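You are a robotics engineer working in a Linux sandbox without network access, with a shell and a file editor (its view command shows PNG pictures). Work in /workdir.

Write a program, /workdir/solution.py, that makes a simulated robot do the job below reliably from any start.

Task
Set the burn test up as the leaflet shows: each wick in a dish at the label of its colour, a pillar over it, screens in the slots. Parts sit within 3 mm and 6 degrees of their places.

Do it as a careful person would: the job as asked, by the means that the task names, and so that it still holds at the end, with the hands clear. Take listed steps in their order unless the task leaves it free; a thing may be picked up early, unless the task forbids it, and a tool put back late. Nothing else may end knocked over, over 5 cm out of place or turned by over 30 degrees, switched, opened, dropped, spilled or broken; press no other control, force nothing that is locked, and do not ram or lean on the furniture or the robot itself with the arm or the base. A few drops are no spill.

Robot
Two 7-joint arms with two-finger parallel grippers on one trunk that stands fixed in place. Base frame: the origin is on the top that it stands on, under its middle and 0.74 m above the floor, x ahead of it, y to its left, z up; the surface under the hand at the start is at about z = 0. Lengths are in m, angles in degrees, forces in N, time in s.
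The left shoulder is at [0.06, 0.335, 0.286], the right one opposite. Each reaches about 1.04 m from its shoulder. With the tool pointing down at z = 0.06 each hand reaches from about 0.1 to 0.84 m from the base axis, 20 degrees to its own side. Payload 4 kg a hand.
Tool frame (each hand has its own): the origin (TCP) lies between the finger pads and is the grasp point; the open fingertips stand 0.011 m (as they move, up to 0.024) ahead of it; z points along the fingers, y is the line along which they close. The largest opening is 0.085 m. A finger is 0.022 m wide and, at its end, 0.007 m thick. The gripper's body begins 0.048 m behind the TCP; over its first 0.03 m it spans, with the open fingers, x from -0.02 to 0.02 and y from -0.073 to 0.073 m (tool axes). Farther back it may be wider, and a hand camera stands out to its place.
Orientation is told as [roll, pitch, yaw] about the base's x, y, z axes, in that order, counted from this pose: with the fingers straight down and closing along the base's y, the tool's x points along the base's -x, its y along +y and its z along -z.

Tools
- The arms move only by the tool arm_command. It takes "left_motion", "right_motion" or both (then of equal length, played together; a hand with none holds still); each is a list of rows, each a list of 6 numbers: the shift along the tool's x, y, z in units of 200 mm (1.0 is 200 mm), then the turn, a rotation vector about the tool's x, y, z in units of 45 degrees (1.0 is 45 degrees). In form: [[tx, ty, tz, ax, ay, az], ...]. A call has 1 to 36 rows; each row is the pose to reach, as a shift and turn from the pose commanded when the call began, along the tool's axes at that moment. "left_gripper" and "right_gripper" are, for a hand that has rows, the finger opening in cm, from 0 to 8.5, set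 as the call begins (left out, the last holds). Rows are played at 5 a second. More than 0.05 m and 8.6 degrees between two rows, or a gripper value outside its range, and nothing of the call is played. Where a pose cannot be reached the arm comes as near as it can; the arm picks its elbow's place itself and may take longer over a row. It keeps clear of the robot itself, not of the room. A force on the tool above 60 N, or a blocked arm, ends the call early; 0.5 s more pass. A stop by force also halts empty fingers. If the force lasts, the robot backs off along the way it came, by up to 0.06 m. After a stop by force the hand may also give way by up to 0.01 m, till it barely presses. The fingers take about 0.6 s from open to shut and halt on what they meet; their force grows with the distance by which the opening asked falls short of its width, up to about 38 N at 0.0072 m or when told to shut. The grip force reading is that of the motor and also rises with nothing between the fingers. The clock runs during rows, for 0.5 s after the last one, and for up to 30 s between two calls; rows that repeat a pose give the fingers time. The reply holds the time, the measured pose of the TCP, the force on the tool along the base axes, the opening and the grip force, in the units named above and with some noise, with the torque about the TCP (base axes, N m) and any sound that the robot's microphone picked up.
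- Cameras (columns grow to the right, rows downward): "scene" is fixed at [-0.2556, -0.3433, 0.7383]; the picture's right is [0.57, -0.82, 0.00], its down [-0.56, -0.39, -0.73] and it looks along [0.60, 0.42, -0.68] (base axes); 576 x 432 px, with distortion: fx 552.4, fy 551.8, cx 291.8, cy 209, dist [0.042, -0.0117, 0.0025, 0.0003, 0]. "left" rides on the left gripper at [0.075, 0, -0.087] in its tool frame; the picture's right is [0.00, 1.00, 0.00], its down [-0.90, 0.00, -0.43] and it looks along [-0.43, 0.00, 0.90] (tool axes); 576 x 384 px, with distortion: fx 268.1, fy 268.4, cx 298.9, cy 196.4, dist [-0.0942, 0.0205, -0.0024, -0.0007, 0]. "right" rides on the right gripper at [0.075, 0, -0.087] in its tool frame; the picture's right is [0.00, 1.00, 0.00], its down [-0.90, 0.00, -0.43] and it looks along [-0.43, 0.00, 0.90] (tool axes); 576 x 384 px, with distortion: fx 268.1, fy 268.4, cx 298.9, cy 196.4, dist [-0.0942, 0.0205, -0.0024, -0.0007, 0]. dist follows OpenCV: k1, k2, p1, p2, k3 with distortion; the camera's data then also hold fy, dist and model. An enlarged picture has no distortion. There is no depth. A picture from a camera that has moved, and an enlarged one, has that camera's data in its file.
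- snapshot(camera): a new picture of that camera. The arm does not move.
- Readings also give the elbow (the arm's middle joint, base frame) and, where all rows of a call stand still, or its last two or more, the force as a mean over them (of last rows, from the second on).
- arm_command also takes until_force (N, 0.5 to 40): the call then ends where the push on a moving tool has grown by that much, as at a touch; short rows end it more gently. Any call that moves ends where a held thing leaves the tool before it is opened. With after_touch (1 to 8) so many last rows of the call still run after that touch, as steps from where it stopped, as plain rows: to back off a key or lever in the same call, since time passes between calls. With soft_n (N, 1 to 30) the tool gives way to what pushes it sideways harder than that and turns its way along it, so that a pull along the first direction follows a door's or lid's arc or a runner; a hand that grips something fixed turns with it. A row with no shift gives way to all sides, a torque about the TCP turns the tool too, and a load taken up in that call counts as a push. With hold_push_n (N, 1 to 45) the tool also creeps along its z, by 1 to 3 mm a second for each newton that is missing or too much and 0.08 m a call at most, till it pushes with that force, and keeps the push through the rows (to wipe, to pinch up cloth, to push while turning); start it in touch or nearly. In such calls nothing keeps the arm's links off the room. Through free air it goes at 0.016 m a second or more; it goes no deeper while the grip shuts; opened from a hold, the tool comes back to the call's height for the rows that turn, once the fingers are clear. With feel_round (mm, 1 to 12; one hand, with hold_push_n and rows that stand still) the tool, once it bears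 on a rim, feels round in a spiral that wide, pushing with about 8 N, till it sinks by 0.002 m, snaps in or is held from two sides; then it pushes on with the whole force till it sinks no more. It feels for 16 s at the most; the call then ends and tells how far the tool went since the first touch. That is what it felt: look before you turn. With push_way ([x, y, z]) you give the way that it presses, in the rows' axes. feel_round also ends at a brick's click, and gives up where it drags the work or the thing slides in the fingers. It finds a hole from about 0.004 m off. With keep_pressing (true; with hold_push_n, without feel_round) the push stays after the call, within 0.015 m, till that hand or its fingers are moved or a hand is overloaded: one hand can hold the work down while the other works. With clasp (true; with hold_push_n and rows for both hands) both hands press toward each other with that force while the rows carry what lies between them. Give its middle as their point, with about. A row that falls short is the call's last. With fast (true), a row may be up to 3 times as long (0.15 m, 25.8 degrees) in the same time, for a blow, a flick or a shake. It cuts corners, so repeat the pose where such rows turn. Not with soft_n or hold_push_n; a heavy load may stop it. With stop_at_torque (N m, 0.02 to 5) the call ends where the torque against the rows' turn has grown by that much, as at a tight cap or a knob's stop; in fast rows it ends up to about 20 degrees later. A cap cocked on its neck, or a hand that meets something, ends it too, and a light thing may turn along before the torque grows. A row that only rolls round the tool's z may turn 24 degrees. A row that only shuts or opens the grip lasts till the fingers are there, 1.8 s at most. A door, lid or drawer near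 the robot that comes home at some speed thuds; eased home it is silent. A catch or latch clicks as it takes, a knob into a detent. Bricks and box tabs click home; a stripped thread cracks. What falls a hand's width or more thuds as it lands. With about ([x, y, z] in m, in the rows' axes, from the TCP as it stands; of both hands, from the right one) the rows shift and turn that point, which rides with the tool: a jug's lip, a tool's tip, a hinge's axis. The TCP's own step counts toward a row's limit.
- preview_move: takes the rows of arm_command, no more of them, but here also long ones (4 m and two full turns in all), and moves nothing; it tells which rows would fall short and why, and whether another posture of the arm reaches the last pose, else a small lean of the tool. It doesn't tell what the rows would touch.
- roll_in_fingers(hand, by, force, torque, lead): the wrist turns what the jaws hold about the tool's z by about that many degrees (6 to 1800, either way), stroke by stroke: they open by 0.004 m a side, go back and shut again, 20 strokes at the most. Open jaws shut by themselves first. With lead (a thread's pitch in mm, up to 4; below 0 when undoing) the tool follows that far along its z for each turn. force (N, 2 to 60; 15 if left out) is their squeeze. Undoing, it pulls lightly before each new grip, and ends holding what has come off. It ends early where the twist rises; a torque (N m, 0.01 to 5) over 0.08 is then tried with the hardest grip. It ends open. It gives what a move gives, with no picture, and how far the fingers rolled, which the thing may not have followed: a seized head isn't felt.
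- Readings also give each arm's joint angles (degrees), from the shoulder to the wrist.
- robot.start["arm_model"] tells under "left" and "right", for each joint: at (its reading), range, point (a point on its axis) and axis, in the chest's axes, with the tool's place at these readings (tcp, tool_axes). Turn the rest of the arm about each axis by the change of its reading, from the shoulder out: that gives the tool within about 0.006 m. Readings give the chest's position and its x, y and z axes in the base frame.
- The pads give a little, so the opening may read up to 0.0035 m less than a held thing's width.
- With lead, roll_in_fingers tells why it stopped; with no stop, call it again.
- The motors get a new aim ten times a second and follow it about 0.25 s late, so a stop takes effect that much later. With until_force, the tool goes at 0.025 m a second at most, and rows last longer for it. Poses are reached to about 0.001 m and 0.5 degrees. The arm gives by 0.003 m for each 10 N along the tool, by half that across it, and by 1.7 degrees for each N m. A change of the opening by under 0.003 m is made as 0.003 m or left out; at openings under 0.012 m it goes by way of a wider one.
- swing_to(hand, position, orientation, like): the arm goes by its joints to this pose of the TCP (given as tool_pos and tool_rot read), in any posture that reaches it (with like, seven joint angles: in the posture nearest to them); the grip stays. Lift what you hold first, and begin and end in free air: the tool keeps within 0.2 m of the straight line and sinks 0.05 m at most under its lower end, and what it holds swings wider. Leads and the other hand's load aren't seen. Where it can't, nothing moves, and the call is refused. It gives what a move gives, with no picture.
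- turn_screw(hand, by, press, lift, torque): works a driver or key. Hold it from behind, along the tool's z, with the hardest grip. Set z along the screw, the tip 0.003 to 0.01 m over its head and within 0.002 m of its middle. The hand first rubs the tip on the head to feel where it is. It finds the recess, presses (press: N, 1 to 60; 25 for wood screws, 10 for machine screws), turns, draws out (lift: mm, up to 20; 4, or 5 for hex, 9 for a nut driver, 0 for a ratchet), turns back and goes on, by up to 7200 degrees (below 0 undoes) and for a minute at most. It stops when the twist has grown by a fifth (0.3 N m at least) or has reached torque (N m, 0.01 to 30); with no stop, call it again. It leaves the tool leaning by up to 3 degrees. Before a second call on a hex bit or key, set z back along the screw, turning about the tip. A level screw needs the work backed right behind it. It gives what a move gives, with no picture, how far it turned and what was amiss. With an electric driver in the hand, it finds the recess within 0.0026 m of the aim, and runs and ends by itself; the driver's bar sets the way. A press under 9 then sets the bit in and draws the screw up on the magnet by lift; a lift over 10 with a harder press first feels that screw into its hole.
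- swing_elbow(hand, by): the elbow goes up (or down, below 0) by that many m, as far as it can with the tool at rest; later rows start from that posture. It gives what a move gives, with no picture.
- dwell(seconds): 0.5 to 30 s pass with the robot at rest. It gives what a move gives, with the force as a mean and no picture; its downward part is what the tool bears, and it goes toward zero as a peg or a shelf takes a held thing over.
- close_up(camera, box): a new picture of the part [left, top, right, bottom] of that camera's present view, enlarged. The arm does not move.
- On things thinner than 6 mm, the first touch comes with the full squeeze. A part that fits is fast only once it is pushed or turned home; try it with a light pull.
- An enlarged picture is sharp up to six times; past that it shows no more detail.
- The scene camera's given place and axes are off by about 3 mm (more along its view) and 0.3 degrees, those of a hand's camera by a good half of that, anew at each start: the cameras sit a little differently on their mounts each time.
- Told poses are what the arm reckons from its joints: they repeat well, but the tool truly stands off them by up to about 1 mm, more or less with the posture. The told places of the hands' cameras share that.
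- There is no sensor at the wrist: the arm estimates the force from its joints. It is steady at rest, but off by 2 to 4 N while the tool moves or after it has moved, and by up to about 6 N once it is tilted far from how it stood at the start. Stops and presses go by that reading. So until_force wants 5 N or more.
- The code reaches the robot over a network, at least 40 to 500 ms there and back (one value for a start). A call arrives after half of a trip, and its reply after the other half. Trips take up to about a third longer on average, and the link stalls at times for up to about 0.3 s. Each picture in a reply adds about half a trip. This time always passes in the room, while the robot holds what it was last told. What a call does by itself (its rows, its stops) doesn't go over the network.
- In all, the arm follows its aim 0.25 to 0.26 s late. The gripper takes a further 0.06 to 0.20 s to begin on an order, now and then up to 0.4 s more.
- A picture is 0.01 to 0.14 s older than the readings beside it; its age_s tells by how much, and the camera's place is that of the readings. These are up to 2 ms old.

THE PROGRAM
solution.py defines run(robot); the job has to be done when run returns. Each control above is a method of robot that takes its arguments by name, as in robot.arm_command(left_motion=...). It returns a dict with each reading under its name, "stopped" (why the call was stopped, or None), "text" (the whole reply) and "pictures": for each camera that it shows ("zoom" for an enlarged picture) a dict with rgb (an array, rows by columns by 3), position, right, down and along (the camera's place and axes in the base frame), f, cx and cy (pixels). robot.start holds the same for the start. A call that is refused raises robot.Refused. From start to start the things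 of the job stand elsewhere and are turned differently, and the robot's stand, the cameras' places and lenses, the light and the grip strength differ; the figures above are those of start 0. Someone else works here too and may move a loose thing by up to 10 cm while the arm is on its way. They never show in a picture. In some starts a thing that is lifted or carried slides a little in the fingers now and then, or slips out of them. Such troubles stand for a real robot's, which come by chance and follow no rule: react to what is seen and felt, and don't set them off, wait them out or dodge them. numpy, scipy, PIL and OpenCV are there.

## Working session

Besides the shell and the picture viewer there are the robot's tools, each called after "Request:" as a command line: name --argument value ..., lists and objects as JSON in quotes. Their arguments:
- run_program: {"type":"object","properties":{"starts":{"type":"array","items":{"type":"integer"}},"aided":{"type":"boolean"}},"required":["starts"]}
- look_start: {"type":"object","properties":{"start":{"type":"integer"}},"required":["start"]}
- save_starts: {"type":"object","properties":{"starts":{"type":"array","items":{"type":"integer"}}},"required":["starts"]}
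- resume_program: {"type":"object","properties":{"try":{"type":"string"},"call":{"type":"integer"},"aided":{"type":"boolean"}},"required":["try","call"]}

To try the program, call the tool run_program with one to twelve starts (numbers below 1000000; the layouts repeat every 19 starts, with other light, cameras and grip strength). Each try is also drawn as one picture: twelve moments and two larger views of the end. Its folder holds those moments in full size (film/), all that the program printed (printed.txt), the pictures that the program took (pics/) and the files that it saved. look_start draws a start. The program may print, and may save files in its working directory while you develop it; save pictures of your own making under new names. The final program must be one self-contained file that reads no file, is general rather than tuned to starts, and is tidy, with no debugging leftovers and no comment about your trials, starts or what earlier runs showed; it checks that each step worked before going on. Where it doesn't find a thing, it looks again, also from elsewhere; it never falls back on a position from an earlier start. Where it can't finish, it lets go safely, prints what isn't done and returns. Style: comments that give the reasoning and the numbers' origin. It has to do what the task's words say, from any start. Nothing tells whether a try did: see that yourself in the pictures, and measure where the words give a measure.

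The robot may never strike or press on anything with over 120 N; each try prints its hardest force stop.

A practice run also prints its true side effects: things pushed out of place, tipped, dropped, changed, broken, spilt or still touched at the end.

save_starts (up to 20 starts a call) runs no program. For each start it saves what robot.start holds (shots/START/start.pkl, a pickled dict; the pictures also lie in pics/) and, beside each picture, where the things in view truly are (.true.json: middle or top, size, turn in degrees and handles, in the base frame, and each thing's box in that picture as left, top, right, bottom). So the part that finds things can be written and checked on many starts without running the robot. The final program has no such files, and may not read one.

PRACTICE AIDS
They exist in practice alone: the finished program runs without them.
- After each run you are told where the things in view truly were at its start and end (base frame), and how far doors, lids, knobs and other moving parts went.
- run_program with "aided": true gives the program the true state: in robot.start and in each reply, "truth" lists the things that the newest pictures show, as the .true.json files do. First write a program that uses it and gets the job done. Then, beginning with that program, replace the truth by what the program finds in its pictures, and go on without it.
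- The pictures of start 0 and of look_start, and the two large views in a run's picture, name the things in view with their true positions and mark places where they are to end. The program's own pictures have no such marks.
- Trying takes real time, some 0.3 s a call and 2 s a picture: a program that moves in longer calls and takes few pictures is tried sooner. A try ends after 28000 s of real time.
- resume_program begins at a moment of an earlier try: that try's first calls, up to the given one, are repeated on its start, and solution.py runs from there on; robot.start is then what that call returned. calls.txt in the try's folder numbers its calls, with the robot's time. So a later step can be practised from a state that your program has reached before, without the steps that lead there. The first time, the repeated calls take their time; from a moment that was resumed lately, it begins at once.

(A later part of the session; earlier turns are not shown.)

View /workdir/runs/002_start7/pics/000_scene.png

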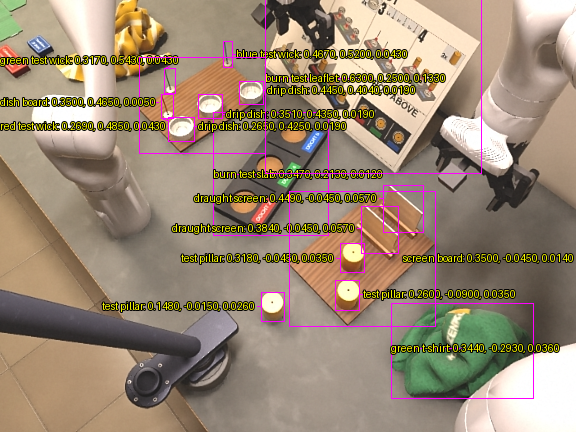

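```bash
cd /workdir; python3 -c "
import pickle,numpy as np
np.set_printoptions(suppress=True,linewidth=200)
for s in range(19):
    d=pickle.load(open(f'shots/{s}/start.pkl','rb'))
    print(s,d['left_joint angles'],d['right_joint angles'])
    for c in ['left','right','scene']:
        p=d['pictures'][c]; print('   ',c,p['rgb'].shape,p['f'],p.get('fy'),p['cx'],p['cy'],p.get('dist'),p.get('model'), (p['position']-np.array(d.get(c+'_tool_pos',[0,0,0]))).round(4),p['along'])
    print('   ',d['arm_model']['left']['point'][0],d['arm_model']['right']['point'][0])
"; ls -R runs
```

```text
0 [-2.4, 16.5, -34.3, 90.5, 9.5, 75.9, 146.8] [-29.0, 22.1, -71.3, 87.0, 21.0, 85.8, 137.5]
    left (384, 576, 3) 268.1 268.4 298.9 196.4 [-0.0942  0.0205 -0.0024 -0.0007  0.    ] radial [-0.075   0.0004  0.0878] [ 0.4317  0.0004 -0.902 ]
    right (384, 576, 3) 268.1 268.4 298.9 196.4 [-0.0942  0.0205 -0.0024 -0.0007  0.    ] radial [-0.0749 -0.0003  0.0878] [ 0.4319  0.001  -0.9019]
    scene (432, 576, 3) 552.4 551.8 291.8 209.0 [ 0.042  -0.0117  0.0025  0.0003  0.    ] radial [-0.2556 -0.3433  0.7383] [ 0.599   0.4191 -0.6824]
    [0.06, 0.33, -0.1283] [0.06, -0.33, -0.1283]
1 [-54.6, 36.7, -89.7, 97.8, 37.0, 83.4, 140.0] [26.7, 13.4, -16.5, 86.6, 3.8, 80.6, 136.7]
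    left (384, 576, 3) 268.1 268.4 298.9 196.4 [-0.0942  0.0205 -0.0024 -0.0007  0.    ] radial [-0.0755 -0.0007  0.0874] [ 0.4334  0.0014 -0.9012]
    right (384, 576, 3) 268.1 268.4 298.9 196.4 [-0.0942  0.0205 -0.0024 -0.0007  0.    ] radial [-0.0751  0.0001  0.088 ] [ 0.4302  0.0015 -0.9028]
    scene (432, 576, 3) 496.4 495.8 291.8 209.0 [ 0.042  -0.0117  0.0025  0.0003  0.    ] radial [-0.0386 -0.2736  0.8894] [ 0.2773  0.4613 -0.8428]
    [0.06, 0.33, -0.1283] [0.06, -0.33, -0.1283]
2 [35.6, 42.7, -1.3, 43.1, 0.8, 94.2, 143.4] [9.7, 18.2, 41.1, 96.2, -12.6, 70.3, -145.7]
    left (384, 576, 3) 268.1 268.4 298.9 196.4 [-0.0942  0.0205 -0.0024 -0.0007  0.    ] radial [-0.075   0.0003  0.0879] [ 0.4297  0.0006 -0.903 ]
    right (384, 576, 3) 268.1 268.4 298.9 196.4 [-0.0942  0.0205 -0.0024 -0.0007  0.    ] radial [-0.0748 -0.0002  0.0879] [ 0.4302  0.001  -0.9027]
    scene (432, 576, 3) 474.5 474.0 291.8 209.0 [ 0.042  -0.0117  0.0025  0.0003  0.    ] radial [ 0.0084 -0.2309  1.1185] [ 0.2226  0.2006 -0.9541]
    [0.06, 0.33, -0.1283] [0.06, -0.33, -0.1283]
3 [5.3, 21.2, -32.4, 86.6, 11.6, 75.5, 141.1] [39.3, 17.2, 63.1, 86.4, -15.3, 85.8, -156.1]
    left (384, 576, 3) 268.1 268.4 298.9 196.4 [-0.0942  0.0205 -0.0024 -0.0007  0.    ] radial [-0.0745  0.0003  0.0873] [ 0.4309  0.0002 -0.9024]
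    right (384, 576, 3) 268.1 268.4 298.9 196.4 [-0.0942  0.0205 -0.0024 -0.0007  0.    ] radial [-0.0748 -0.0005  0.0877] [ 0.4305  0.     -0.9026]
    scene (432, 576, 3) 526.4 525.9 291.8 209.0 [ 0.042  -0.0117  0.0025  0.0003  0.    ] radial [-0.023  -0.0622  1.0648] [ 0.2569  0.1177 -0.9592]
    [0.06, 0.33, -0.1283] [0.06, -0.33, -0.1283]
4 [4.2, 16.2, -28.5, 83.1, 7.8, 82.6, 147.3] [-9.0, 19.9, -45.2, 92.1, 14.6, 74.2, 141.4]
    left (384, 576, 3) 268.1 268.4 298.9 196.4 [-0.0942  0.0205 -0.0024 -0.0007  0.    ] radial [-0.0745 -0.0004  0.0876] [ 0.4302  0.0027 -0.9027]
    right (384, 576, 3) 268.1 268.4 298.9 196.4 [-0.0942  0.0205 -0.0024 -0.0007  0.    ] radial [-0.0753 -0.0002  0.0877] [ 0.4297 -0.0003 -0.903 ]
    scene (432, 576, 3) 587.3 586.7 291.8 209.0 [ 0.042  -0.0117  0.0025  0.0003  0.    ] radial [-0.5245  1.3398  1.2546] [ 0.3843 -0.6755 -0.6293]
    [0.06, 0.33, -0.1283] [0.06, -0.33, -0.1283]
5 [-1.1, 22.8, -42.0, 86.4, 15.4, 76.7, 137.8] [-29.1, 26.7, -54.7, 94.7, 23.0, 70.6, 149.8]
    left (384, 576, 3) 268.1 268.4 298.9 196.4 [-0.0942  0.0205 -0.0024 -0.0007  0.    ] radial [-0.0748 -0.0001  0.0877] [ 0.4303  0.0011 -0.9027]
    right (384, 576, 3) 268.1 268.4 298.9 196.4 [-0.0942  0.0205 -0.0024 -0.0007  0.    ] radial [-0.0753 -0.0004  0.0877] [ 0.4312  0.0021 -0.9023]
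    scene (432, 576, 3) 537.1 536.5 291.8 209.0 [ 0.042  -0.0117  0.0025  0.0003  0.    ] radial [-0.1237 -0.4192  0.7801] [ 0.4849  0.4716 -0.7366]
    [0.06, 0.33, -0.1283] [0.06, -0.33, -0.1283]
6 [-36.3, 27.8, -68.0, 86.8, 25.9, 82.9, 147.3] [-6.1, 22.1, -43.0, 95.2, 16.0, 69.0, 139.5]
    left (384, 576, 3) 268.1 268.4 298.9 196.4 [-0.0942  0.0205 -0.0024 -0.0007  0.    ] radial [-0.0751 -0.0008  0.0874] [ 0.4305  0.0037 -0.9026]
    right (384, 576, 3) 268.1 268.4 298.9 196.4 [-0.0942  0.0205 -0.0024 -0.0007  0.    ] radial [-0.0753 -0.0002  0.0878] [ 0.4314  0.0016 -0.9021]
    scene (432, 576, 3) 443.8 443.3 291.8 209.0 [ 0.042  -0.0117  0.0025  0.0003  0.    ] radial [ 0.0609 -0.248   0.9203] [ 0.2627  0.3628 -0.8941]
    [0.06, 0.33, -0.1283] [0.06, -0.33, -0.1283]
7 [137.8, -52.0, 83.5, 98.5, 51.5, 89.8, 121.4] [1.6, 23.4, -37.7, 90.5, 14.8, 71.1, 138.2]
    left (384, 576, 3) 268.1 268.4 298.9 196.4 [-0.0942  0.0205 -0.0024 -0.0007  0.    ] radial [-0.0748  0.0001  0.0876] [ 0.4298  0.0018 -0.903 ]
    right (384, 576, 3) 268.1 268.4 298.9 196.4 [-0.0942  0.0205 -0.0024 -0.0007  0.    ] radial [-0.0751 -0.0005  0.0878] [ 0.43    0.0022 -0.9028]
    scene (432, 576, 3) 497.0 496.5 291.8 209.0 [ 0.042  -0.0117  0.0025  0.0003  0.    ] radial [-0.0148 -0.2432  0.8887] [ 0.3225  0.3625 -0.8744]
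    [0.06, 0.33, -0.1283] [0.06, -0.33, -0.1283]
8 [7.6, 20.8, -31.4, 79.7, 10.7, 82.5, 141.2] [-37.7, 18.5, -73.8, 89.8, 17.9, 85.1, 143.1]
    left (384, 576, 3) 268.1 268.4 298.9 196.4 [-0.0942  0.0205 -0.0024 -0.0007  0.    ] radial [-0.0755 -0.0002  0.0875] [ 0.4319 -0.0013 -0.9019]
    right (384, 576, 3) 268.1 268.4 298.9 196.4 [-0.0942  0.0205 -0.0024 -0.0007  0.    ] radial [-0.0755  0.0001  0.0877] [ 0.4319 -0.0003 -0.9019]
    scene (432, 576, 3) 493.5 493.0 291.8 209.0 [ 0.042  -0.0117  0.0025  0.0003  0.    ] radial [-0.149  -0.3195  0.8532] [ 0.4524  0.372  -0.8106]
    [0.06, 0.33, -0.1283] [0.06, -0.33, -0.1283]
9 [-3.9, 20.2, -42.3, 85.8, 13.7, 79.1, 140.7] [-22.1, 33.1, -61.8, 83.5, 29.2, 80.6, 139.6]
    left (384, 576, 3) 268.1 268.4 298.9 196.4 [-0.0942  0.0205 -0.0024 -0.0007  0.    ] radial [-0.0747 -0.0001  0.0875] [ 0.4324  0.0009 -0.9017]
    right (384, 576, 3) 268.1 268.4 298.9 196.4 [-0.0942  0.0205 -0.0024 -0.0007  0.    ] radial [-0.0754 -0.0002  0.0877] [ 0.4322  0.0009 -0.9018]
    scene (432, 576, 3) 497.5 497.0 291.8 209.0 [ 0.042  -0.0117  0.0025  0.0003  0.    ] radial [-0.1475 -0.2953  0.8645] [ 0.4613  0.3599 -0.811 ]
    [0.06, 0.33, -0.1283] [0.06, -0.33, -0.1283]
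10 [-1.7, 17.7, -35.3, 89.7, 10.4, 75.9, 145.1] [-19.1, 30.7, -52.4, 87.8, 24.9, 73.7, 143.6]
    left (384, 576, 3) 268.1 268.4 298.9 196.4 [-0.0942  0.0205 -0.0024 -0.0007  0.    ] radial [-0.075  -0.0005  0.0872] [ 0.4301 -0.0006 -0.9028]
    right (384, 576, 3) 268.1 268.4 298.9 196.4 [-0.0942  0.0205 -0.0024 -0.0007  0.    ] radial [-0.0754  0.      0.0876] [ 0.431   0.0002 -0.9023]
    scene (432, 576, 3) 587.3 586.7 291.8 209.0 [ 0.042  -0.0117  0.0025  0.0003  0.    ] radial [-0.7963  1.0806  1.3132] [ 0.544 -0.527 -0.653]
    [0.06, 0.33, -0.1283] [0.06, -0.33, -0.1283]
11 [-42.5, 36.2, -77.3, 97.8, 36.4, 76.2, 138.2] [20.4, 21.9, -18.1, 71.7, 6.6, 87.4, 142.4]
    left (384, 576, 3) 268.1 268.4 298.9 196.4 [-0.0942  0.0205 -0.0024 -0.0007  0.    ] radial [-0.0752  0.0004  0.0875] [ 0.431   0.0009 -0.9024]
    right (384, 576, 3) 268.1 268.4 298.9 196.4 [-0.0942  0.0205 -0.0024 -0.0007  0.    ] radial [-0.0748 -0.0001  0.0878] [ 0.4297 -0.0001 -0.903 ]
    scene (432, 576, 3) 523.6 523.0 291.8 209.0 [ 0.042  -0.0117  0.0025  0.0003  0.    ] radial [-0.2124 -0.2561  0.8204] [ 0.5306  0.3761 -0.7596]
    [0.06, 0.33, -0.1283] [0.06, -0.33, -0.1283]
12 [13.1, 34.8, -28.0, 62.4, 15.6, 86.2, 142.2] [38.5, 29.1, 62.3, 90.6, -26.3, 76.3, -152.8]
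    left (384, 576, 3) 268.1 268.4 298.9 196.4 [-0.0942  0.0205 -0.0024 -0.0007  0.    ] radial [-0.0756 -0.0004  0.0877] [ 0.4305  0.0012 -0.9026]
    right (384, 576, 3) 268.1 268.4 298.9 196.4 [-0.0942  0.0205 -0.0024 -0.0007  0.    ] radial [-0.0751  0.0003  0.0873] [ 0.4317  0.0001 -0.902 ]
    scene (432, 576, 3) 587.3 586.7 291.8 209.0 [ 0.042  -0.0117  0.0025  0.0003  0.    ] radial [-0.3117  0.9775  1.0547] [ 0.3633 -0.6484 -0.6691]
    [0.06, 0.33, -0.1283] [0.06, -0.33, -0.1283]
13 [-30.4, 37.3, -65.0, 84.5, 33.8, 79.7, 143.9] [11.6, 24.6, -30.3, 82.5, 12.5, 76.1, 137.6]
    left (384, 576, 3) 268.1 268.4 298.9 196.4 [-0.0942  0.0205 -0.0024 -0.0007  0.    ] radial [-0.0753 -0.0005  0.0877] [ 0.4287 -0.0021 -0.9034]
    right (384, 576, 3) 268.1 268.4 298.9 196.4 [-0.0942  0.0205 -0.0024 -0.0007  0.    ] radial [-0.0754 -0.0001  0.0877] [ 0.4309  0.0022 -0.9024]
    scene (432, 576, 3) 509.1 508.6 291.8 209.0 [ 0.042  -0.0117  0.0025  0.0003  0.    ] radial [0.0518 1.0274 0.61  ] [ 0.1904 -0.8075 -0.5583]
    [0.06, 0.33, -0.1283] [0.06, -0.33, -0.1283]
14 [-0.8, 11.9, -25.6, 95.1, 5.3, 74.2, 154.3] [-0.2, 21.6, -36.4, 93.4, 13.5, 69.5, 140.9]
    left (384, 576, 3) 268.1 268.4 298.9 196.4 [-0.0942  0.0205 -0.0024 -0.0007  0.    ] radial [-0.0753  0.0005  0.0875] [ 0.4314 -0.0009 -0.9022]
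    right (384, 576, 3) 268.1 268.4 298.9 196.4 [-0.0942  0.0205 -0.0024 -0.0007  0.    ] radial [-0.075   0.0003  0.0877] [ 0.4317 -0.0014 -0.9021]
    scene (432, 576, 3) 587.3 586.7 291.8 209.0 [ 0.042  -0.0117  0.0025  0.0003  0.    ] radial [-0.3906  1.4003  1.0215] [ 0.3732 -0.7605 -0.5314]
    [0.06, 0.33, -0.1283] [0.06, -0.33, -0.1283]
15 [-43.2, 26.6, -74.9, 83.5, 25.6, 89.1, 149.5] [-3.9, 20.1, -41.2, 88.3, 13.5, 76.6, 141.3]
    left (384, 576, 3) 268.1 268.4 298.9 196.4 [-0.0942  0.0205 -0.0024 -0.0007  0.    ] radial [-0.0748 -0.0004  0.0878] [ 0.4297 -0.0006 -0.903 ]
    right (384, 576, 3) 268.1 268.4 298.9 196.4 [-0.0942  0.0205 -0.0024 -0.0007  0.    ] radial [-0.0755 -0.0002  0.0879] [ 0.4293 -0.0017 -0.9032]
    scene (432, 576, 3) 441.9 441.4 291.8 209.0 [ 0.042  -0.0117  0.0025  0.0003  0.    ] radial [-0.0126 -0.2854  0.867 ] [ 0.3348  0.4558 -0.8247]
    [0.06, 0.33, -0.1283] [0.06, -0.33, -0.1283]
16 [-24.7, 36.8, -69.9, 83.1, 34.5, 83.7, 135.0] [2.2, 21.1, -37.0, 84.0, 12.7, 79.0, 140.3]
    left (384, 576, 3) 268.1 268.4 298.9 196.4 [-0.0942  0.0205 -0.0024 -0.0007  0.    ] radial [-0.0755 -0.0003  0.0877] [ 0.4313 -0.0005 -0.9022]
    right (384, 576, 3) 268.1 268.4 298.9 196.4 [-0.0942  0.0205 -0.0024 -0.0007  0.    ] radial [-0.0752 -0.0001  0.0878] [ 0.4317  0.0018 -0.902 ]
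    scene (432, 576, 3) 465.3 464.8 291.8 209.0 [ 0.042  -0.0117  0.0025  0.0003  0.    ] radial [-0.1534 -0.2451  0.8759] [ 0.454   0.312  -0.8346]
    [0.06, 0.33, -0.1283] [0.06, -0.33, -0.1283]
17 [-41.3, 35.9, -76.2, 97.2, 36.0, 76.1, 138.2] [-2.3, 20.1, -41.2, 83.4, 13.2, 81.5, 140.9]
    left (384, 576, 3) 268.1 268.4 298.9 196.4 [-0.0942  0.0205 -0.0024 -0.0007  0.    ] radial [-0.0754 -0.0002  0.0877] [ 0.4299  0.0001 -0.9029]
    right (384, 576, 3) 268.1 268.4 298.9 196.4 [-0.0942  0.0205 -0.0024 -0.0007  0.    ] radial [-0.0753  0.0003  0.0876] [ 0.4305  0.0004 -0.9026]
    scene (432, 576, 3) 548.8 548.2 291.8 209.0 [ 0.042  -0.0117  0.0025  0.0003  0.    ] radial [-0.1109 -0.2951  0.8507] [ 0.4348  0.413  -0.8002]
    [0.06, 0.33, -0.1283] [0.06, -0.33, -0.1283]
18 [0.5, 24.9, -40.6, 90.7, 16.9, 70.7, 135.9] [41.6, 24.8, 75.6, 88.6, -24.1, 85.2, -145.2]
    left (384, 576, 3) 268.1 268.4 298.9 196.4 [-0.0942  0.0205 -0.0024 -0.0007  0.    ] radial [-0.0748 -0.0003  0.0876] [ 0.4305  0.     -0.9026]
    right (384, 576, 3) 268.1 268.4 298.9 196.4 [-0.0942  0.0205 -0.0024 -0.0007  0.    ] radial [-0.0757 -0.0002  0.0877] [ 0.432  -0.0006 -0.9019]
    scene (432, 576, 3) 550.3 549.7 291.8 209.0 [ 0.042  -0.0117  0.0025  0.0003  0.    ] radial [0.0606 0.0328 1.1299] [ 0.1656  0.0165 -0.9861]
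    [0.06, 0.33, -0.1283] [0.06, -0.33, -0.1283]
runs:
002_start7

runs/002_start7:
pics

runs/002_start7/pics:
000_left.json
000_left.png
000_right.json
000_right.png
000_scene.json
000_scene.png
```

```bash
mkdir -p /workdir/dev && cd /workdir && cat > dev/base.py <<'EOF'
import numpy as np, cv2, time, pickle
from scipy.spatial.transform import Rotation as Rot
R0 = np.diag([-1.0, 1.0, -1.0])
def rpy2R(rpy): return Rot.from_euler('xyz', rpy, degrees=True).as_matrix() @ R0
def R2rpy(R): return Rot.from_matrix(R @ R0).as_euler('xyz', degrees=True)
class Bot:
    def __init__(s, robot):
        s.r = robot; s.last = robot.start
        s.cmd = {h: s.pose(h) for h in ('left', 'right')}
    def pose(s, h): return np.array(s.last[h+'_tool_pos'], float), rpy2R(s.last[h+'_tool_rot'])
    def rows(s, h, way, step=0.04, ang=8.0):
        p0, Q0 = s.cmd[h]; rows = []; p, Q = p0, Q0
        for p1, Q1 in way:
            p1 = np.array(p1, float)
            rv = Rot.from_matrix(Q.T @ Q1).as_rotvec()
            n = max(1, int(np.ceil(max(np.linalg.norm(p1-p)/step, np.degrees(np.linalg.norm(rv))/ang))))
            for i in range(1, n+1):
                pi = p+(p1-p)*i/n; Qi = Q @ Rot.from_rotvec(rv*i/n).as_matrix()
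                rows.append(list(Q0.T@(pi-p0)/0.2)+list(Rot.from_matrix(Q0.T@Qi).as_rotvec(degrees=True)/45))
            p, Q = p1, Q1
        return [[float(x) for x in r] for r in rows]
    def move(s, h, p, Q=None, grip=None, step=0.04, hold=0, **kw):
        if Q is None: Q = s.cmd[h][1]
        rows = s.rows(h, [(p, Q)], step); rows += [rows[-1]]*hold
        a = {h+'_motion': rows}
        if grip is not None: a[h+'_gripper'] = grip
        t=time.time()
        s.last = s.r.arm_command(**a, **kw)
        s.cmd[h] = (np.array(p, float), Q)
        if s.last['stopped']: s.cmd[h] = s.pose(h)
        L=s.last
        print('move', h, np.round(p,4), R2rpy(Q).round(1), '->', L[h+'_tool_pos'], L[h+'_tool_rot'], 'F',L[h+'_contact_force'],'gap',L[h+'_finger_gap'],L[h+'_grip_force'], 'q',L[h+'_joint angles'], L['stopped'], 't',L['clock'], list(L.get('pictures',{})), round(time.time()-t,1))
        return s.last
    def px(s, pic, X):
        d = np.array(X)-pic['position']
        x, y = d@pic['right']/(d@pic['along']), d@pic['down']/(d@pic['along'])
        k = pic.get('dist', [0]*5); r2=x*x+y*y; f=1+k[0]*r2+k[1]*r2*r2
        return np.array([pic['f']*x*f+pic['cx'], pic.get('fy',pic['f'])*y*f+pic['cy']])
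    def zoom(s, h, X, size=96):
        pic = s.last['pictures'][h]
        u, v = s.px(pic, X)
        box = [int(u-size/2), int(v-size/3), int(u+size/2), int(v+size/3)]
        t=time.time()
        try: r = s.r.close_up(camera=h, box=box)
        except s.r.Refused as e:
            print('refused', box, e); return None
        z = r['pictures']['zoom']
        print('zoom', box, {k:(v.shape if k=='rgb' else v) for k,v in z.items()}, list(r), round(time.time()-t,1))
        return z
EOF
cat > dev/ex1.py <<'EOF'
def run(robot):
    b = Bot(robot)
    print(robot.start.get('truth'))
    T = robot.start['truth']
    L = b.move('left', [0.40,0.10,0.28], rpy2R([0,-25,0]))
    print(L['text']); print(L.keys())
    for box in ([100,20,500,280],[130,20,330,150],[280,20,480,150],[130,120,330,250],[280,120,480,250]):
        r = robot.close_up(camera='left', box=box); print(r['text'])
    b.move('left', [0.33,0.17,0.16], rpy2R([0,0,0]))
    b.zoom('left',[0.328,0.17,0.024],200)
    b.zoom('left',[0.328,0.17,0.024],100)
    b.move('left', [0.36,0.323,0.14], rpy2R([0,0,0]))
    b.zoom('left',[0.358,0.323,0.02],120)
    b.move('left', [0.30,0.44,0.16], rpy2R([0,0,0]))
    b.zoom('left',[0.283,0.426,0.04],120)
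    b.zoom('left',[0.378,0.495,0.008],120)
    b.move('left', [0.36,0.44,0.14], rpy2R([0,0,0]))
    b.zoom('left',[0.283,0.426,0.04],120)
    b.zoom('left',[0.378,0.495,0.008],120)
    b.move('right', [0.33,-0.145,0.18], rpy2R([0,0,0]))
    b.zoom('right',[0.318,-0.145,0.05],120)
    b.zoom('right',[0.384,-0.145,0.05],200)
    b.move('right', [0.24,-0.145,0.16], rpy2R([0,0,0]))
    b.zoom('right',[0.167,-0.122,0.05],120)
    b.zoom('right',[0.179,-0.195,0.02],120)
EOF
cat dev/base.py dev/ex1.py > solution.py
```

```text
(no output)
```

Request:
run_program --starts '[0]' --aided true

```text
start 0: the program crashed; ended at 6 s after 7 calls; force stops 0; side effects: none; picture: runs/003_start0/film.png
truly, at the start (base frame, m): burn test slab middle [0.328, 0.17, 0.012], turned 177.0 degrees; drip dish middle [0.231, 0.321, 0.018], turned 84.0 degrees; red test wick middle [0.258, 0.494, 0.034], turned -123.0 degrees; test pillar middle [0.167, -0.122, 0.026], turned 101.0 degrees; drip dish middle [0.358, 0.323, 0.019], turned -77.0 degrees; green test wick middle [0.283, 0.426, 0.043], turned 118.0 degrees; test pillar middle [0.179, -0.195, 0.019], turned 84.0 degrees; drip dish middle [0.458, 0.316, 0.019], turned 89.0 degrees; blue test wick middle [0.378, 0.495, 0.008], turned 17.0 degrees; test pillar middle [0.318, -0.145, 0.035], turned -90.0 degrees; draught screen middle [0.384, -0.145, 0.057], turned -90.0 degrees; draught screen middle [0.449, -0.145, 0.057], turned -90.0 degrees; burn test leaflet middle [0.62, 0.099, 0.133], turned -92.0 degrees; screen board middle [0.35, -0.145, 0.014], turned -90.0 degrees; dish board middle [0.349, 0.362, 0.005], turned -77.0 degrees; green t-shirt middle [0.344, -0.393, 0.036], its own corners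 (two of the hem, then the upper outer ends) [[0.264, -0.39, 0.003], [0.34, -0.371, 0.002], [0.362, -0.493, 0.001], [0.285, -0.322, 0.003]], the middle of its top edge [0.438, -0.446, 0.002], 18% lying open
truly, at the end (base frame, m): burn test slab middle [0.328, 0.17, 0.012], turned 177.0 degrees; drip dish middle [0.231, 0.321, 0.018], turned 84.0 degrees; red test wick middle [0.258, 0.494, 0.034], turned -123.0 degrees; test pillar middle [0.167, -0.122, 0.026], turned 101.0 degrees; drip dish middle [0.358, 0.323, 0.019], turned -77.0 degrees; green test wick middle [0.283, 0.426, 0.043], turned 118.0 degrees; test pillar middle [0.179, -0.195, 0.019], turned 84.0 degrees; drip dish middle [0.458, 0.316, 0.019], turned 89.0 degrees; blue test wick middle [0.378, 0.495, 0.008], turned 17.0 degrees; test pillar middle [0.318, -0.145, 0.035], turned -90.0 degrees; draught screen middle [0.384, -0.145, 0.057], turned -90.0 degrees; draught screen middle [0.449, -0.145, 0.057], turned -90.0 degrees; dish board middle [0.349, 0.362, 0.005], turned -77.0 degrees; burn test leaflet middle [0.62, 0.099, 0.133], turned -92.0 degrees; screen board middle [0.35, -0.145, 0.014], turned -90.0 degrees; green t-shirt middle [0.344, -0.393, 0.036], its own corners (two of the hem, then the upper outer ends) [[0.264, -0.39, 0.003], [0.34, -0.371, 0.002], [0.362, -0.493, 0.001], [0.285, -0.322, 0.003]], the middle of its top edge [0.438, -0.446, 0.002], 18% lying open
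01], [0.383, -0.31, 0.01]], 'top_z': 0.132, 'own_corners': [[0.264, -0.39, 0.003], [0.34, -0.371, 0.002], [0.362, -0.493, 0.001], [0.285, -0.322, 0.003]], 'lies_open': 0.18, 'neck': [0.438, -0.446, 0.002]}]
move left [0.4  0.1  0.28] [  0. -25.   0.] -> [0.4, 0.0991, 0.2804] [0.0, -25.0, -0.1] F [-2.1, -0.5, -1.1] gap 0.0851 0.1 q [13.7, 6.6, -37.1, 112.0, 30.4, 50.0, 112.8] None t 1.5 [] 0.9
clock: 1.5
left_tool_pos: [0.4, 0.0991, 0.2804]
left_tool_rot: [0.0, -25.0, -0.1]
left_contact_force: [-2.1, -0.5, -1.1]
left_torque: [0.14, -0.24, -0.12]
left_finger_gap: 0.0851
left_grip_force: 0.1
left_joint angles: [13.7, 6.6, -37.1, 112.0, 30.4, 50.0, 112.8]
left_elbow: [0.105, 0.3259, 0.7042]
right_tool_pos: [0.4161, -0.1956, 0.3478]
right_tool_rot: [0.0, 0.0, 0.1]
right_contact_force: [0.0, 0.0, 0.1]
right_torque: [-0.02, 0.0, 0.01]
right_finger_gap: 0.0851
right_grip_force: 0.0
right_joint angles: [-29.0, 22.2, -71.3, 87.0, 21.0, 85.8, 137.5]
right_elbow: [0.189, -0.4129, 0.6778]
left joints allow a turn about the tool's z of: [60.0, -290.0]
chest position: [-0.0, -0.0, 0.2857]
chest axes: [[1.0, 0.0, 0.0], [0.0, 1.0, 0.0], [0.0, 0.0, 1.0]]
dict_keys(['stopped', 'text', 'clock', 'left_tool_pos', 'left_tool_rot', 'left_contact_force', 'left_torque', 'left_finger_gap', 'left_grip_force', 'left_joint angles', 'left_elbow', 'right_tool_pos', 'right_tool_rot', 'right_contact_force', 'right_torque', 'right_finger_gap', 'right_grip_force', 'right_joint angles', 'right_elbow', "left joints allow a turn about the tool's z of", 'chest position', 'chest axes', 'truth', 'pictures'])
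1.33 times; it has an f, cx and cy of its own
2.70 times; it has an f, cx and cy of its own
2.68 times; it has an f, cx and cy of its own
2.78 times; it has an f, cx and cy of its own
2.75 times; it has an f, cx and cy of its own
move left [0.33 0.17 0.16] [0. 0. 0.] -> [0.33, 0.1697, 0.1599] [-0.2, -0.1, 0.0] F [-1.3, 0.8, -1.9] gap 0.0851 0.1 q [3.7, 15.9, -32.2, 122.2, 11.9, 44.6, 136.5] None t 5.4 [] 1.1
Traceback (most recent call last):
  File "solution.py", line 59, in run
    b.zoom('left',[0.328,0.17,0.024],200)
    ~~~~~~^^^^^^^^^^^^^^^^^^^^^^^^^^^^^^^
  File "solution.py", line 40, in zoom
    pic = s.last['pictures'][h]
          ~~~~~~~~~~~~~~~~~~^^^
KeyError: 'left'
```

```bash
cd /workdir; ls -la runs/003_start0 runs/003_start0/pics; cat runs/003_start0/calls.txt | cut -c1-200; cat runs/003_start0/pics/*zoom*.json | head -20
```

```text
runs/003_start0:
total 1068
drwxr-xr-x 4 agent agent    4096 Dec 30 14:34 .
drwxr-xr-x 4 agent agent    4096 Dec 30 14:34 ..
-rw-r--r-- 1 agent agent     125 Jan  1  1970 calls.txt
drwxr-xr-x 2 agent agent    4096 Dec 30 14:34 film
-rw-r--r-- 1 agent agent 1057148 Jan  1  1970 film.png
drwxr-xr-x 2 agent agent    4096 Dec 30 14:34 pics
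-rw-r--r-- 1 agent agent    4794 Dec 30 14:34 printed.txt
-rw-r--r-- 1 agent agent    3833 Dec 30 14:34 solution.py

runs/003_start0/pics:
total 2620
drwxr-xr-x 2 agent agent   4096 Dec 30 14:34 .
drwxr-xr-x 4 agent agent   4096 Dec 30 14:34 ..
-rw-r--r-- 1 agent agent    273 Jan  1  1970 000_left.json
-rw-r--r-- 1 agent agent 347403 Jan  1  1970 000_left.png
-rw-r--r-- 1 agent agent    275 Jan  1  1970 000_right.json
-rw-r--r-- 1 agent agent 272510 Jan  1  1970 000_right.png
-rw-r--r-- 1 agent agent    275 Jan  1  1970 000_scene.json
-rw-r--r-- 1 agent agent 358270 Jan  1  1970 000_scene.png
-rw-r--r-- 1 agent agent    197 Jan  1  1970 002_zoom.json
-rw-r--r-- 1 agent agent 345931 Jan  1  1970 002_zoom.png
-rw-r--r-- 1 agent agent    196 Jan  1  1970 003_zoom.json
-rw-r--r-- 1 agent agent 309741 Jan  1  1970 003_zoom.png
-rw-r--r-- 1 agent agent    196 Jan  1  1970 004_zoom.json
-rw-r--r-- 1 agent agent 320102 Jan  1  1970 004_zoom.png
-rw-r--r-- 1 agent agent    197 Jan  1  1970 005_zoom.json
-rw-r--r-- 1 agent agent 341133 Jan  1  1970 005_zoom.png
-rw-r--r-- 1 agent agent    196 Jan  1  1970 006_zoom.json
-rw-r--r-- 1 agent agent 331470 Jan  1  1970 006_zoom.png
1 1.5 s arm_command
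2 1.8 s close_up
3 2.2 s close_up
4 2.6 s close_up
5 3.1 s close_up
6 3.5 s close_up
7 5.4 s arm_command
{"position": [0.2952, 0.1001, 0.3277], "right": [0.0024, 1.0, -0.0009], "down": [0.6362, -0.0008, 0.7715], "along": [0.7715, -0.0025, -0.6362], "f": 355.8, "cx": 285.5, "cy": 259.0, "age_s": 0.083}{"position": [0.2954, 0.1003, 0.3278], "right": [0.0022, 1.0, -0.0013], "down": [0.6364, -0.0004, 0.7714], "along": [0.7714, -0.0026, -0.6364], "f": 724.5, "cx": 488.3, "cy": 508.9, "age_s": 0.08}{"position": [0.2954, 0.1003, 0.3278], "right": [0.0022, 1.0, -0.0013], "down": [0.6364, -0.0004, 0.7714], "along": [0.7714, -0.0026, -0.6364], "f": 717.8, "cx": 52.2, "cy": 507.6, "age_s": 0.077}{"position": [0.2954, 0.1003, 0.3278], "right": [0.0022, 1.0, -0.0013], "down": [0.6365, -0.0004, 0.7713], "along": [0.7713, -0.0026, -0.6365], "f": 744.5, "cx": 488.8, "cy": 224.0, "age_s": 0.074}{"position": [0.2954, 0.1003, 0.3278], "right": [0.0023, 1.0, -0.0013], "down": [0.6365, -0.0004, 0.7713], "along": [0.7713, -0.0026, -0.6365], "f": 737.4, "cx": 52.1, "cy": 223.8, "age_s": 0.081}
```

```bash
cd /workdir; cat > dev/mont.py <<'EOF'
import sys
from PIL import Image, ImageDraw
def mont(files, out, cols=3, w=576, h=384):
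    rows=(len(files)+cols-1)//cols
    im=Image.new('RGB',(w*cols,h*rows))
    for i,f in enumerate(files):
        a=Image.open(f).convert('RGB'); s=min(w/a.width,h/a.height); a=a.resize((int(a.width*s),int(a.height*s)),Image.LANCZOS)
        ImageDraw.Draw(a).text((3,3),f.split('/')[-1],fill=(255,0,255))
        im.paste(a,((i%cols)*w,(i//cols)*h))
    im.save(out)
if __name__=='__main__':
    out=sys.argv[1]; cols=int(sys.argv[2]); w=int(sys.argv[3])
    mont(sys.argv[4:],out,cols,w,w*2//3)
EOF
python3 dev/mont.py view/a.png 2 864 runs/003_start0/pics/00[3-6]_zoom.png; python3 -c "
from PIL import Image; import glob
for f in sorted(glob.glob('runs/003_start0/pics/*zoom.png')): print(Image.open(f).size)"
```

```text
(576, 384)
(576, 384)
(576, 384)
(576, 384)
(576, 384)
```

View /workdir/view/a.png

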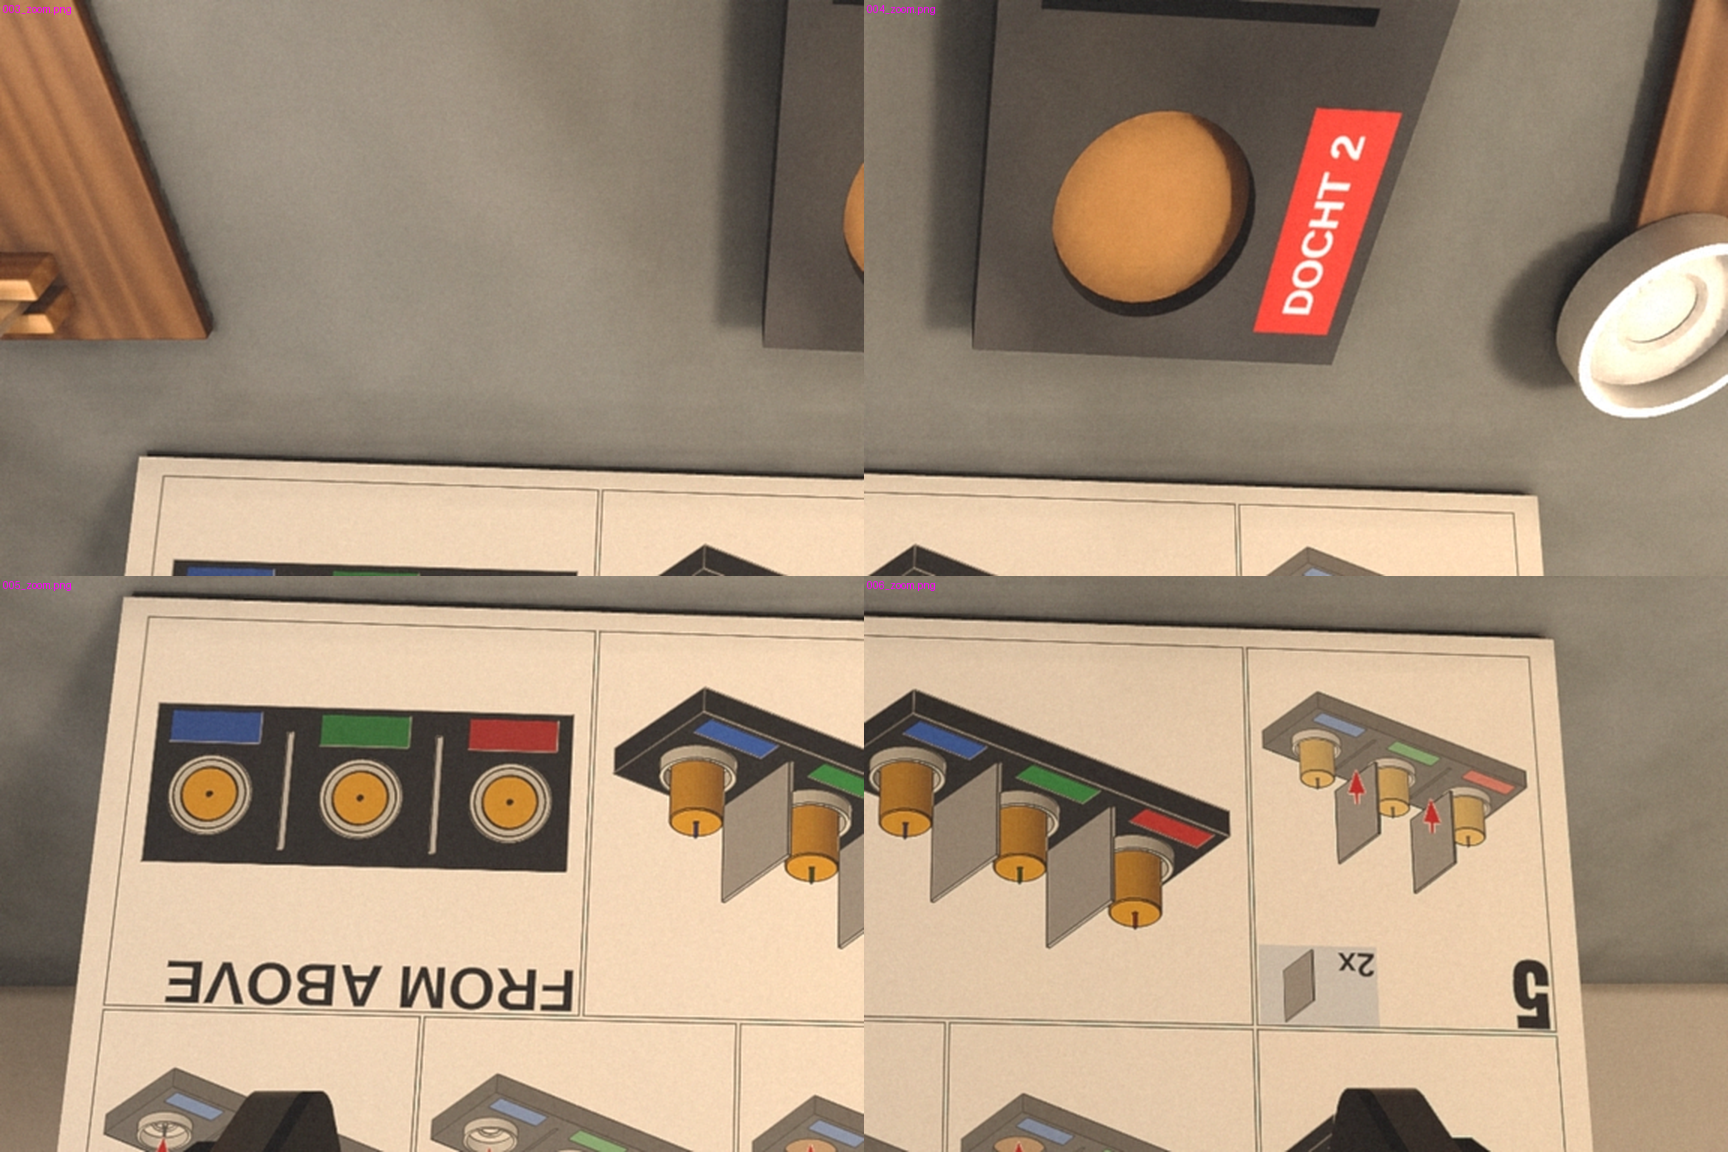

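View /workdir/runs/003_start0/film.png

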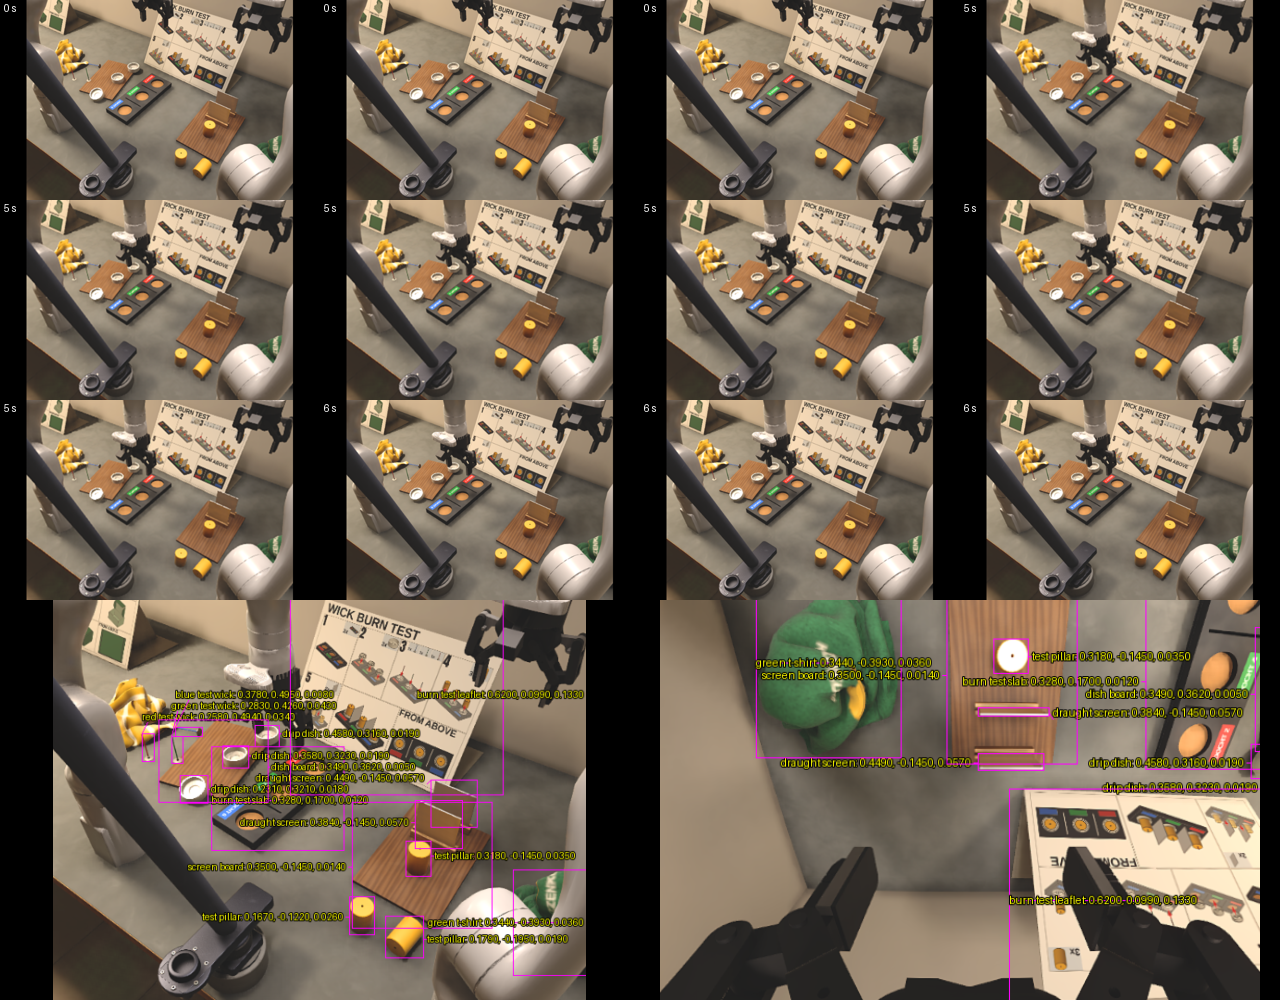

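```bash
cd /workdir && python3 - <<'EOF'
s=open('dev/base.py').read()
s=s.replace("""        pic = s.last['pictures'][h]
""","""        pic = dict(s.r.start['pictures'][h])
        p0,Q0=np.array(s.r.start[h+'_tool_pos']),rpy2R(s.r.start[h+'_tool_rot']); p,Q=s.pose(h)
        pic['position']=p+Q@Q0.T@(pic['position']-p0)
        for k in ('right','down','along'): pic[k]=Q@Q0.T@pic[k]
""")
open('dev/base.py','w').write(s)
EOF
cat > dev/ex1.py <<'EOF'
def run(robot):
    b = Bot(robot)
    L = b.move('left', [0.40,0.10,0.30], rpy2R([0,-50,0]),grip=8.5,hold=2)
    for box in ([130,60,330,190],[280,60,480,190]):
        r = robot.close_up(camera='left', box=box); print(r['text'])
    b.move('left', [0.33,0.17,0.12], rpy2R([0,0,0]),hold=2)
    robot.snapshot(camera='left')
    b.zoom('left',[0.328,0.17,0.024],200)
    b.move('left', [0.36,0.323,0.10], rpy2R([0,0,0]),hold=2)
    b.zoom('left',[0.358,0.323,0.02],160)
    b.move('left', [0.42,0.323,0.10], rpy2R([0,0,0]),hold=2)
    b.zoom('left',[0.358,0.323,0.02],160)
    b.move('left', [0.283,0.426,0.12], rpy2R([0,0,0]),hold=2)
    b.zoom('left',[0.283,0.426,0.04],160)
    b.zoom('left',[0.283,0.426,0.01],96)
    b.move('left', [0.38,0.495,0.10], rpy2R([0,0,0]),hold=2)
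    robot.snapshot(camera='left')
    b.zoom('left',[0.378,0.495,0.008],160)
    b.move('right', [0.33,-0.145,0.16], rpy2R([0,0,0]),hold=2)
    b.zoom('right',[0.318,-0.145,0.05],120)
    b.zoom('right',[0.384,-0.145,0.05],240)
    b.move('right', [0.40,-0.145,0.16], rpy2R([0,0,90]),hold=2)
    b.zoom('right',[0.41,-0.145,0.05],240)
    b.move('right', [0.24,-0.145,0.16], rpy2R([0,0,0]),hold=2)
    b.zoom('right',[0.167,-0.122,0.05],120)
    b.move('right', [0.24,-0.195,0.16], rpy2R([0,0,0]),hold=2)
    b.move('right', [0.20,-0.195,0.10], rpy2R([0,0,0]),hold=2)
    b.zoom('right',[0.179,-0.195,0.02],140)
EOF
cat dev/base.py dev/ex1.py > solution.py
```

```text
(no output)
```

Request:
run_program --starts '[0]' --aided true

```text
start 0: the program ran to its end; ended at 32 s after 26 calls; force stops 0; side effects: none; picture: runs/004_start0/film.png
truly, at the start (base frame, m): burn test slab middle [0.328, 0.17, 0.012], turned 177.0 degrees; drip dish middle [0.231, 0.321, 0.018], turned 84.0 degrees; red test wick middle [0.258, 0.494, 0.034], turned -123.0 degrees; test pillar middle [0.167, -0.122, 0.026], turned 101.0 degrees; drip dish middle [0.358, 0.323, 0.019], turned -77.0 degrees; green test wick middle [0.283, 0.426, 0.043], turned 118.0 degrees; test pillar middle [0.179, -0.195, 0.019], turned 84.0 degrees; drip dish middle [0.458, 0.316, 0.019], turned 89.0 degrees; blue test wick middle [0.378, 0.495, 0.008], turned 17.0 degrees; test pillar middle [0.318, -0.145, 0.035], turned -90.0 degrees; draught screen middle [0.384, -0.145, 0.057], turned -90.0 degrees; draught screen middle [0.449, -0.145, 0.057], turned -90.0 degrees; burn test leaflet middle [0.62, 0.099, 0.133], turned -92.0 degrees; screen board middle [0.35, -0.145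, 0.014], turned -90.0 degrees; dish board middle [0.349, 0.362, 0.005], turned -77.0 degrees; green t-shirt middle [0.344, -0.393, 0.036], its own corners (two of the hem, then the upper outer ends) [[0.264, -0.39, 0.003], [0.34, -0.371, 0.002], [0.362, -0.493, 0.001], [0.285, -0.322, 0.003]], the middle of its top edge [0.438, -0.446, 0.002], 18% lying open
truly, at the end (base frame, m): burn test slab middle [0.328, 0.17, 0.012], turned 177.0 degrees; drip dish middle [0.231, 0.321, 0.018], turned 84.0 degrees; red test wick middle [0.258, 0.494, 0.034], turned -123.0 degrees; test pillar middle [0.167, -0.122, 0.026], turned 101.0 degrees; drip dish middle [0.358, 0.323, 0.019], turned -77.0 degrees; green test wick middle [0.283, 0.426, 0.043], turned 118.0 degrees; test pillar middle [0.179, -0.195, 0.019], turned 84.0 degrees; drip dish middle [0.458, 0.316, 0.019], turned 89.0 degrees; blue test wick middle [0.378, 0.495, 0.008], turned 17.0 degrees; test pillar middle [0.318, -0.145, 0.035], turned -90.0 degrees; draught screen middle [0.384, -0.145, 0.057], turned -90.0 degrees; draught screen middle [0.449, -0.145, 0.057], turned -90.0 degrees; dish board middle [0.349, 0.362, 0.005], turned -77.0 degrees; yellow tea towel middle [0.332, 0.643, 0.021], its own corners [[0.427, 0.724, 0.001], [0.379, 0.636, 0.001], [0.383, 0.556, 0.001], [0.159, 0.699, 0.001]], 24% lying open; screen board middle [0.35, -0.145, 0.014], turned -90.0 degrees; green t-shirt middle [0.344, -0.393, 0.036], its own corners (two of the hem, then the upper outer ends) [[0.264, -0.39, 0.003], [0.34, -0.371, 0.002], [0.362, -0.493, 0.001], [0.285, -0.322, 0.003]], the middle of its top edge [0.438, -0.446, 0.002], 18% lying open
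 -9.019e-01]), 'f': 1273.3, 'cx': 287.3, 'cy': 371.3, 'age_s': 0.091, 'rgb': (384, 576, 3)} ['stopped', 'text', '4.75 times; it has an f, cx and cy of its own', 'truth', 'pictures'] 0.4
zoom [178, 151, 418, 311] {'position': array([ 0.2548, -0.1451,  0.2484]), 'right': array([-7.e-04,  1.e+00,  6.e-04]), 'down': array([9.018e-01, 4.000e-04, 4.321e-01]), 'along': array([ 4.321e-01,  8.000e-04, -9.019e-01]), 'f': 619.1, 'cx': 289.7, 'cy': 107.4, 'age_s': 0.088, 'rgb': (384, 576, 3)} ['stopped', 'text', '2.31 times; it has an f, cx and cy of its own', 'truth', 'pictures'] 0.5
move right [ 0.4   -0.145  0.16 ] [ 0.  0. 90.] -> [0.4002, -0.1449, 0.1605] [-0.1, 0.0, 89.8] F [-0.5, 1.1, 0.4] gap 0.0851 0.1 q [-17.2, 68.5, -101.6, 109.0, 66.1, 93.3, 175.1] None t 24.4 [] 2.2
zoom [166, 93, 406, 253] {'position': array([ 0.3997, -0.2204,  0.2482]), 'right': array([-1.    ,  0.0046, -0.0036]), 'down': array([0.0026, 0.9024, 0.4309]), 'along': array([ 0.0053,  0.4309, -0.9024]), 'f': 623.6, 'cx': 319.6, 'cy': 248.0, 'age_s': 0.102, 'rgb': (384, 576, 3)} ['stopped', 'text', '2.33 times; it has an f, cx and cy of its own', 'truth', 'pictures'] 0.6
move right [ 0.24  -0.145  0.16 ] [0. 0. 0.] -> [0.2407, -0.1448, 0.1604] [0.1, 0.0, -0.2] F [-0.1, 0.7, 0.7] gap 0.0851 0.0 q [-16.4, 40.1, -93.2, 130.0, 46.7, 62.2, 75.9] None t 28.4 [] 2.1
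zoom [271, 32, 391, 112] {'position': array([ 0.1659, -0.1451,  0.2483]), 'right': array([0.0038, 1.    , 0.0024]), 'down': array([ 0.9021, -0.0045,  0.4315]), 'along': array([ 4.315e-01,  5.000e-04, -9.021e-01]), 'f': 1195.0, 'cx': 137.3, 'cy': 762.5, 'age_s': 0.082, 'rgb': (384, 576, 3)} ['stopped', 'text', '4.46 times; it has an f, cx and cy of its own', 'truth', 'pictures'] 0.4
move right [ 0.24  -0.195  0.16 ] [0. 0. 0.] -> [0.24, -0.1946, 0.1594] [0.1, 0.0, -0.2] F [0.3, 0.7, 0.5] gap 0.0851 0.1 q [-28.7, 42.0, -100.5, 134.9, 47.1, 63.9, 79.3] None t 30.5 [] 1.0
move right [ 0.2   -0.195  0.1  ] [0. 0. 0.] -> [0.2019, -0.1946, 0.1027] [0.0, -0.1, -0.2] F [-0.5, -0.1, 0.3] gap 0.0851 0.2 q [-15.0, 39.9, -86.8, 145.3, 57.5, 49.5, 63.3] None t 31.6 [] 1.0
zoom [228, 108, 368, 202] {'position': array([ 0.1275, -0.1944,  0.1909]), 'right': array([0.0035, 1.    , 0.0016]), 'down': array([ 0.9019, -0.0038,  0.432 ]), 'along': array([ 4.320e-01, -1.000e-04, -9.019e-01]), 'f': 1081.8, 'cx': 291.5, 'cy': 361.2, 'age_s': 0.085, 'rgb': (384, 576, 3)} ['stopped', 'text', '4.04 times; it has an f, cx and cy of its own', 'truth', 'pictures'] 0.5
```

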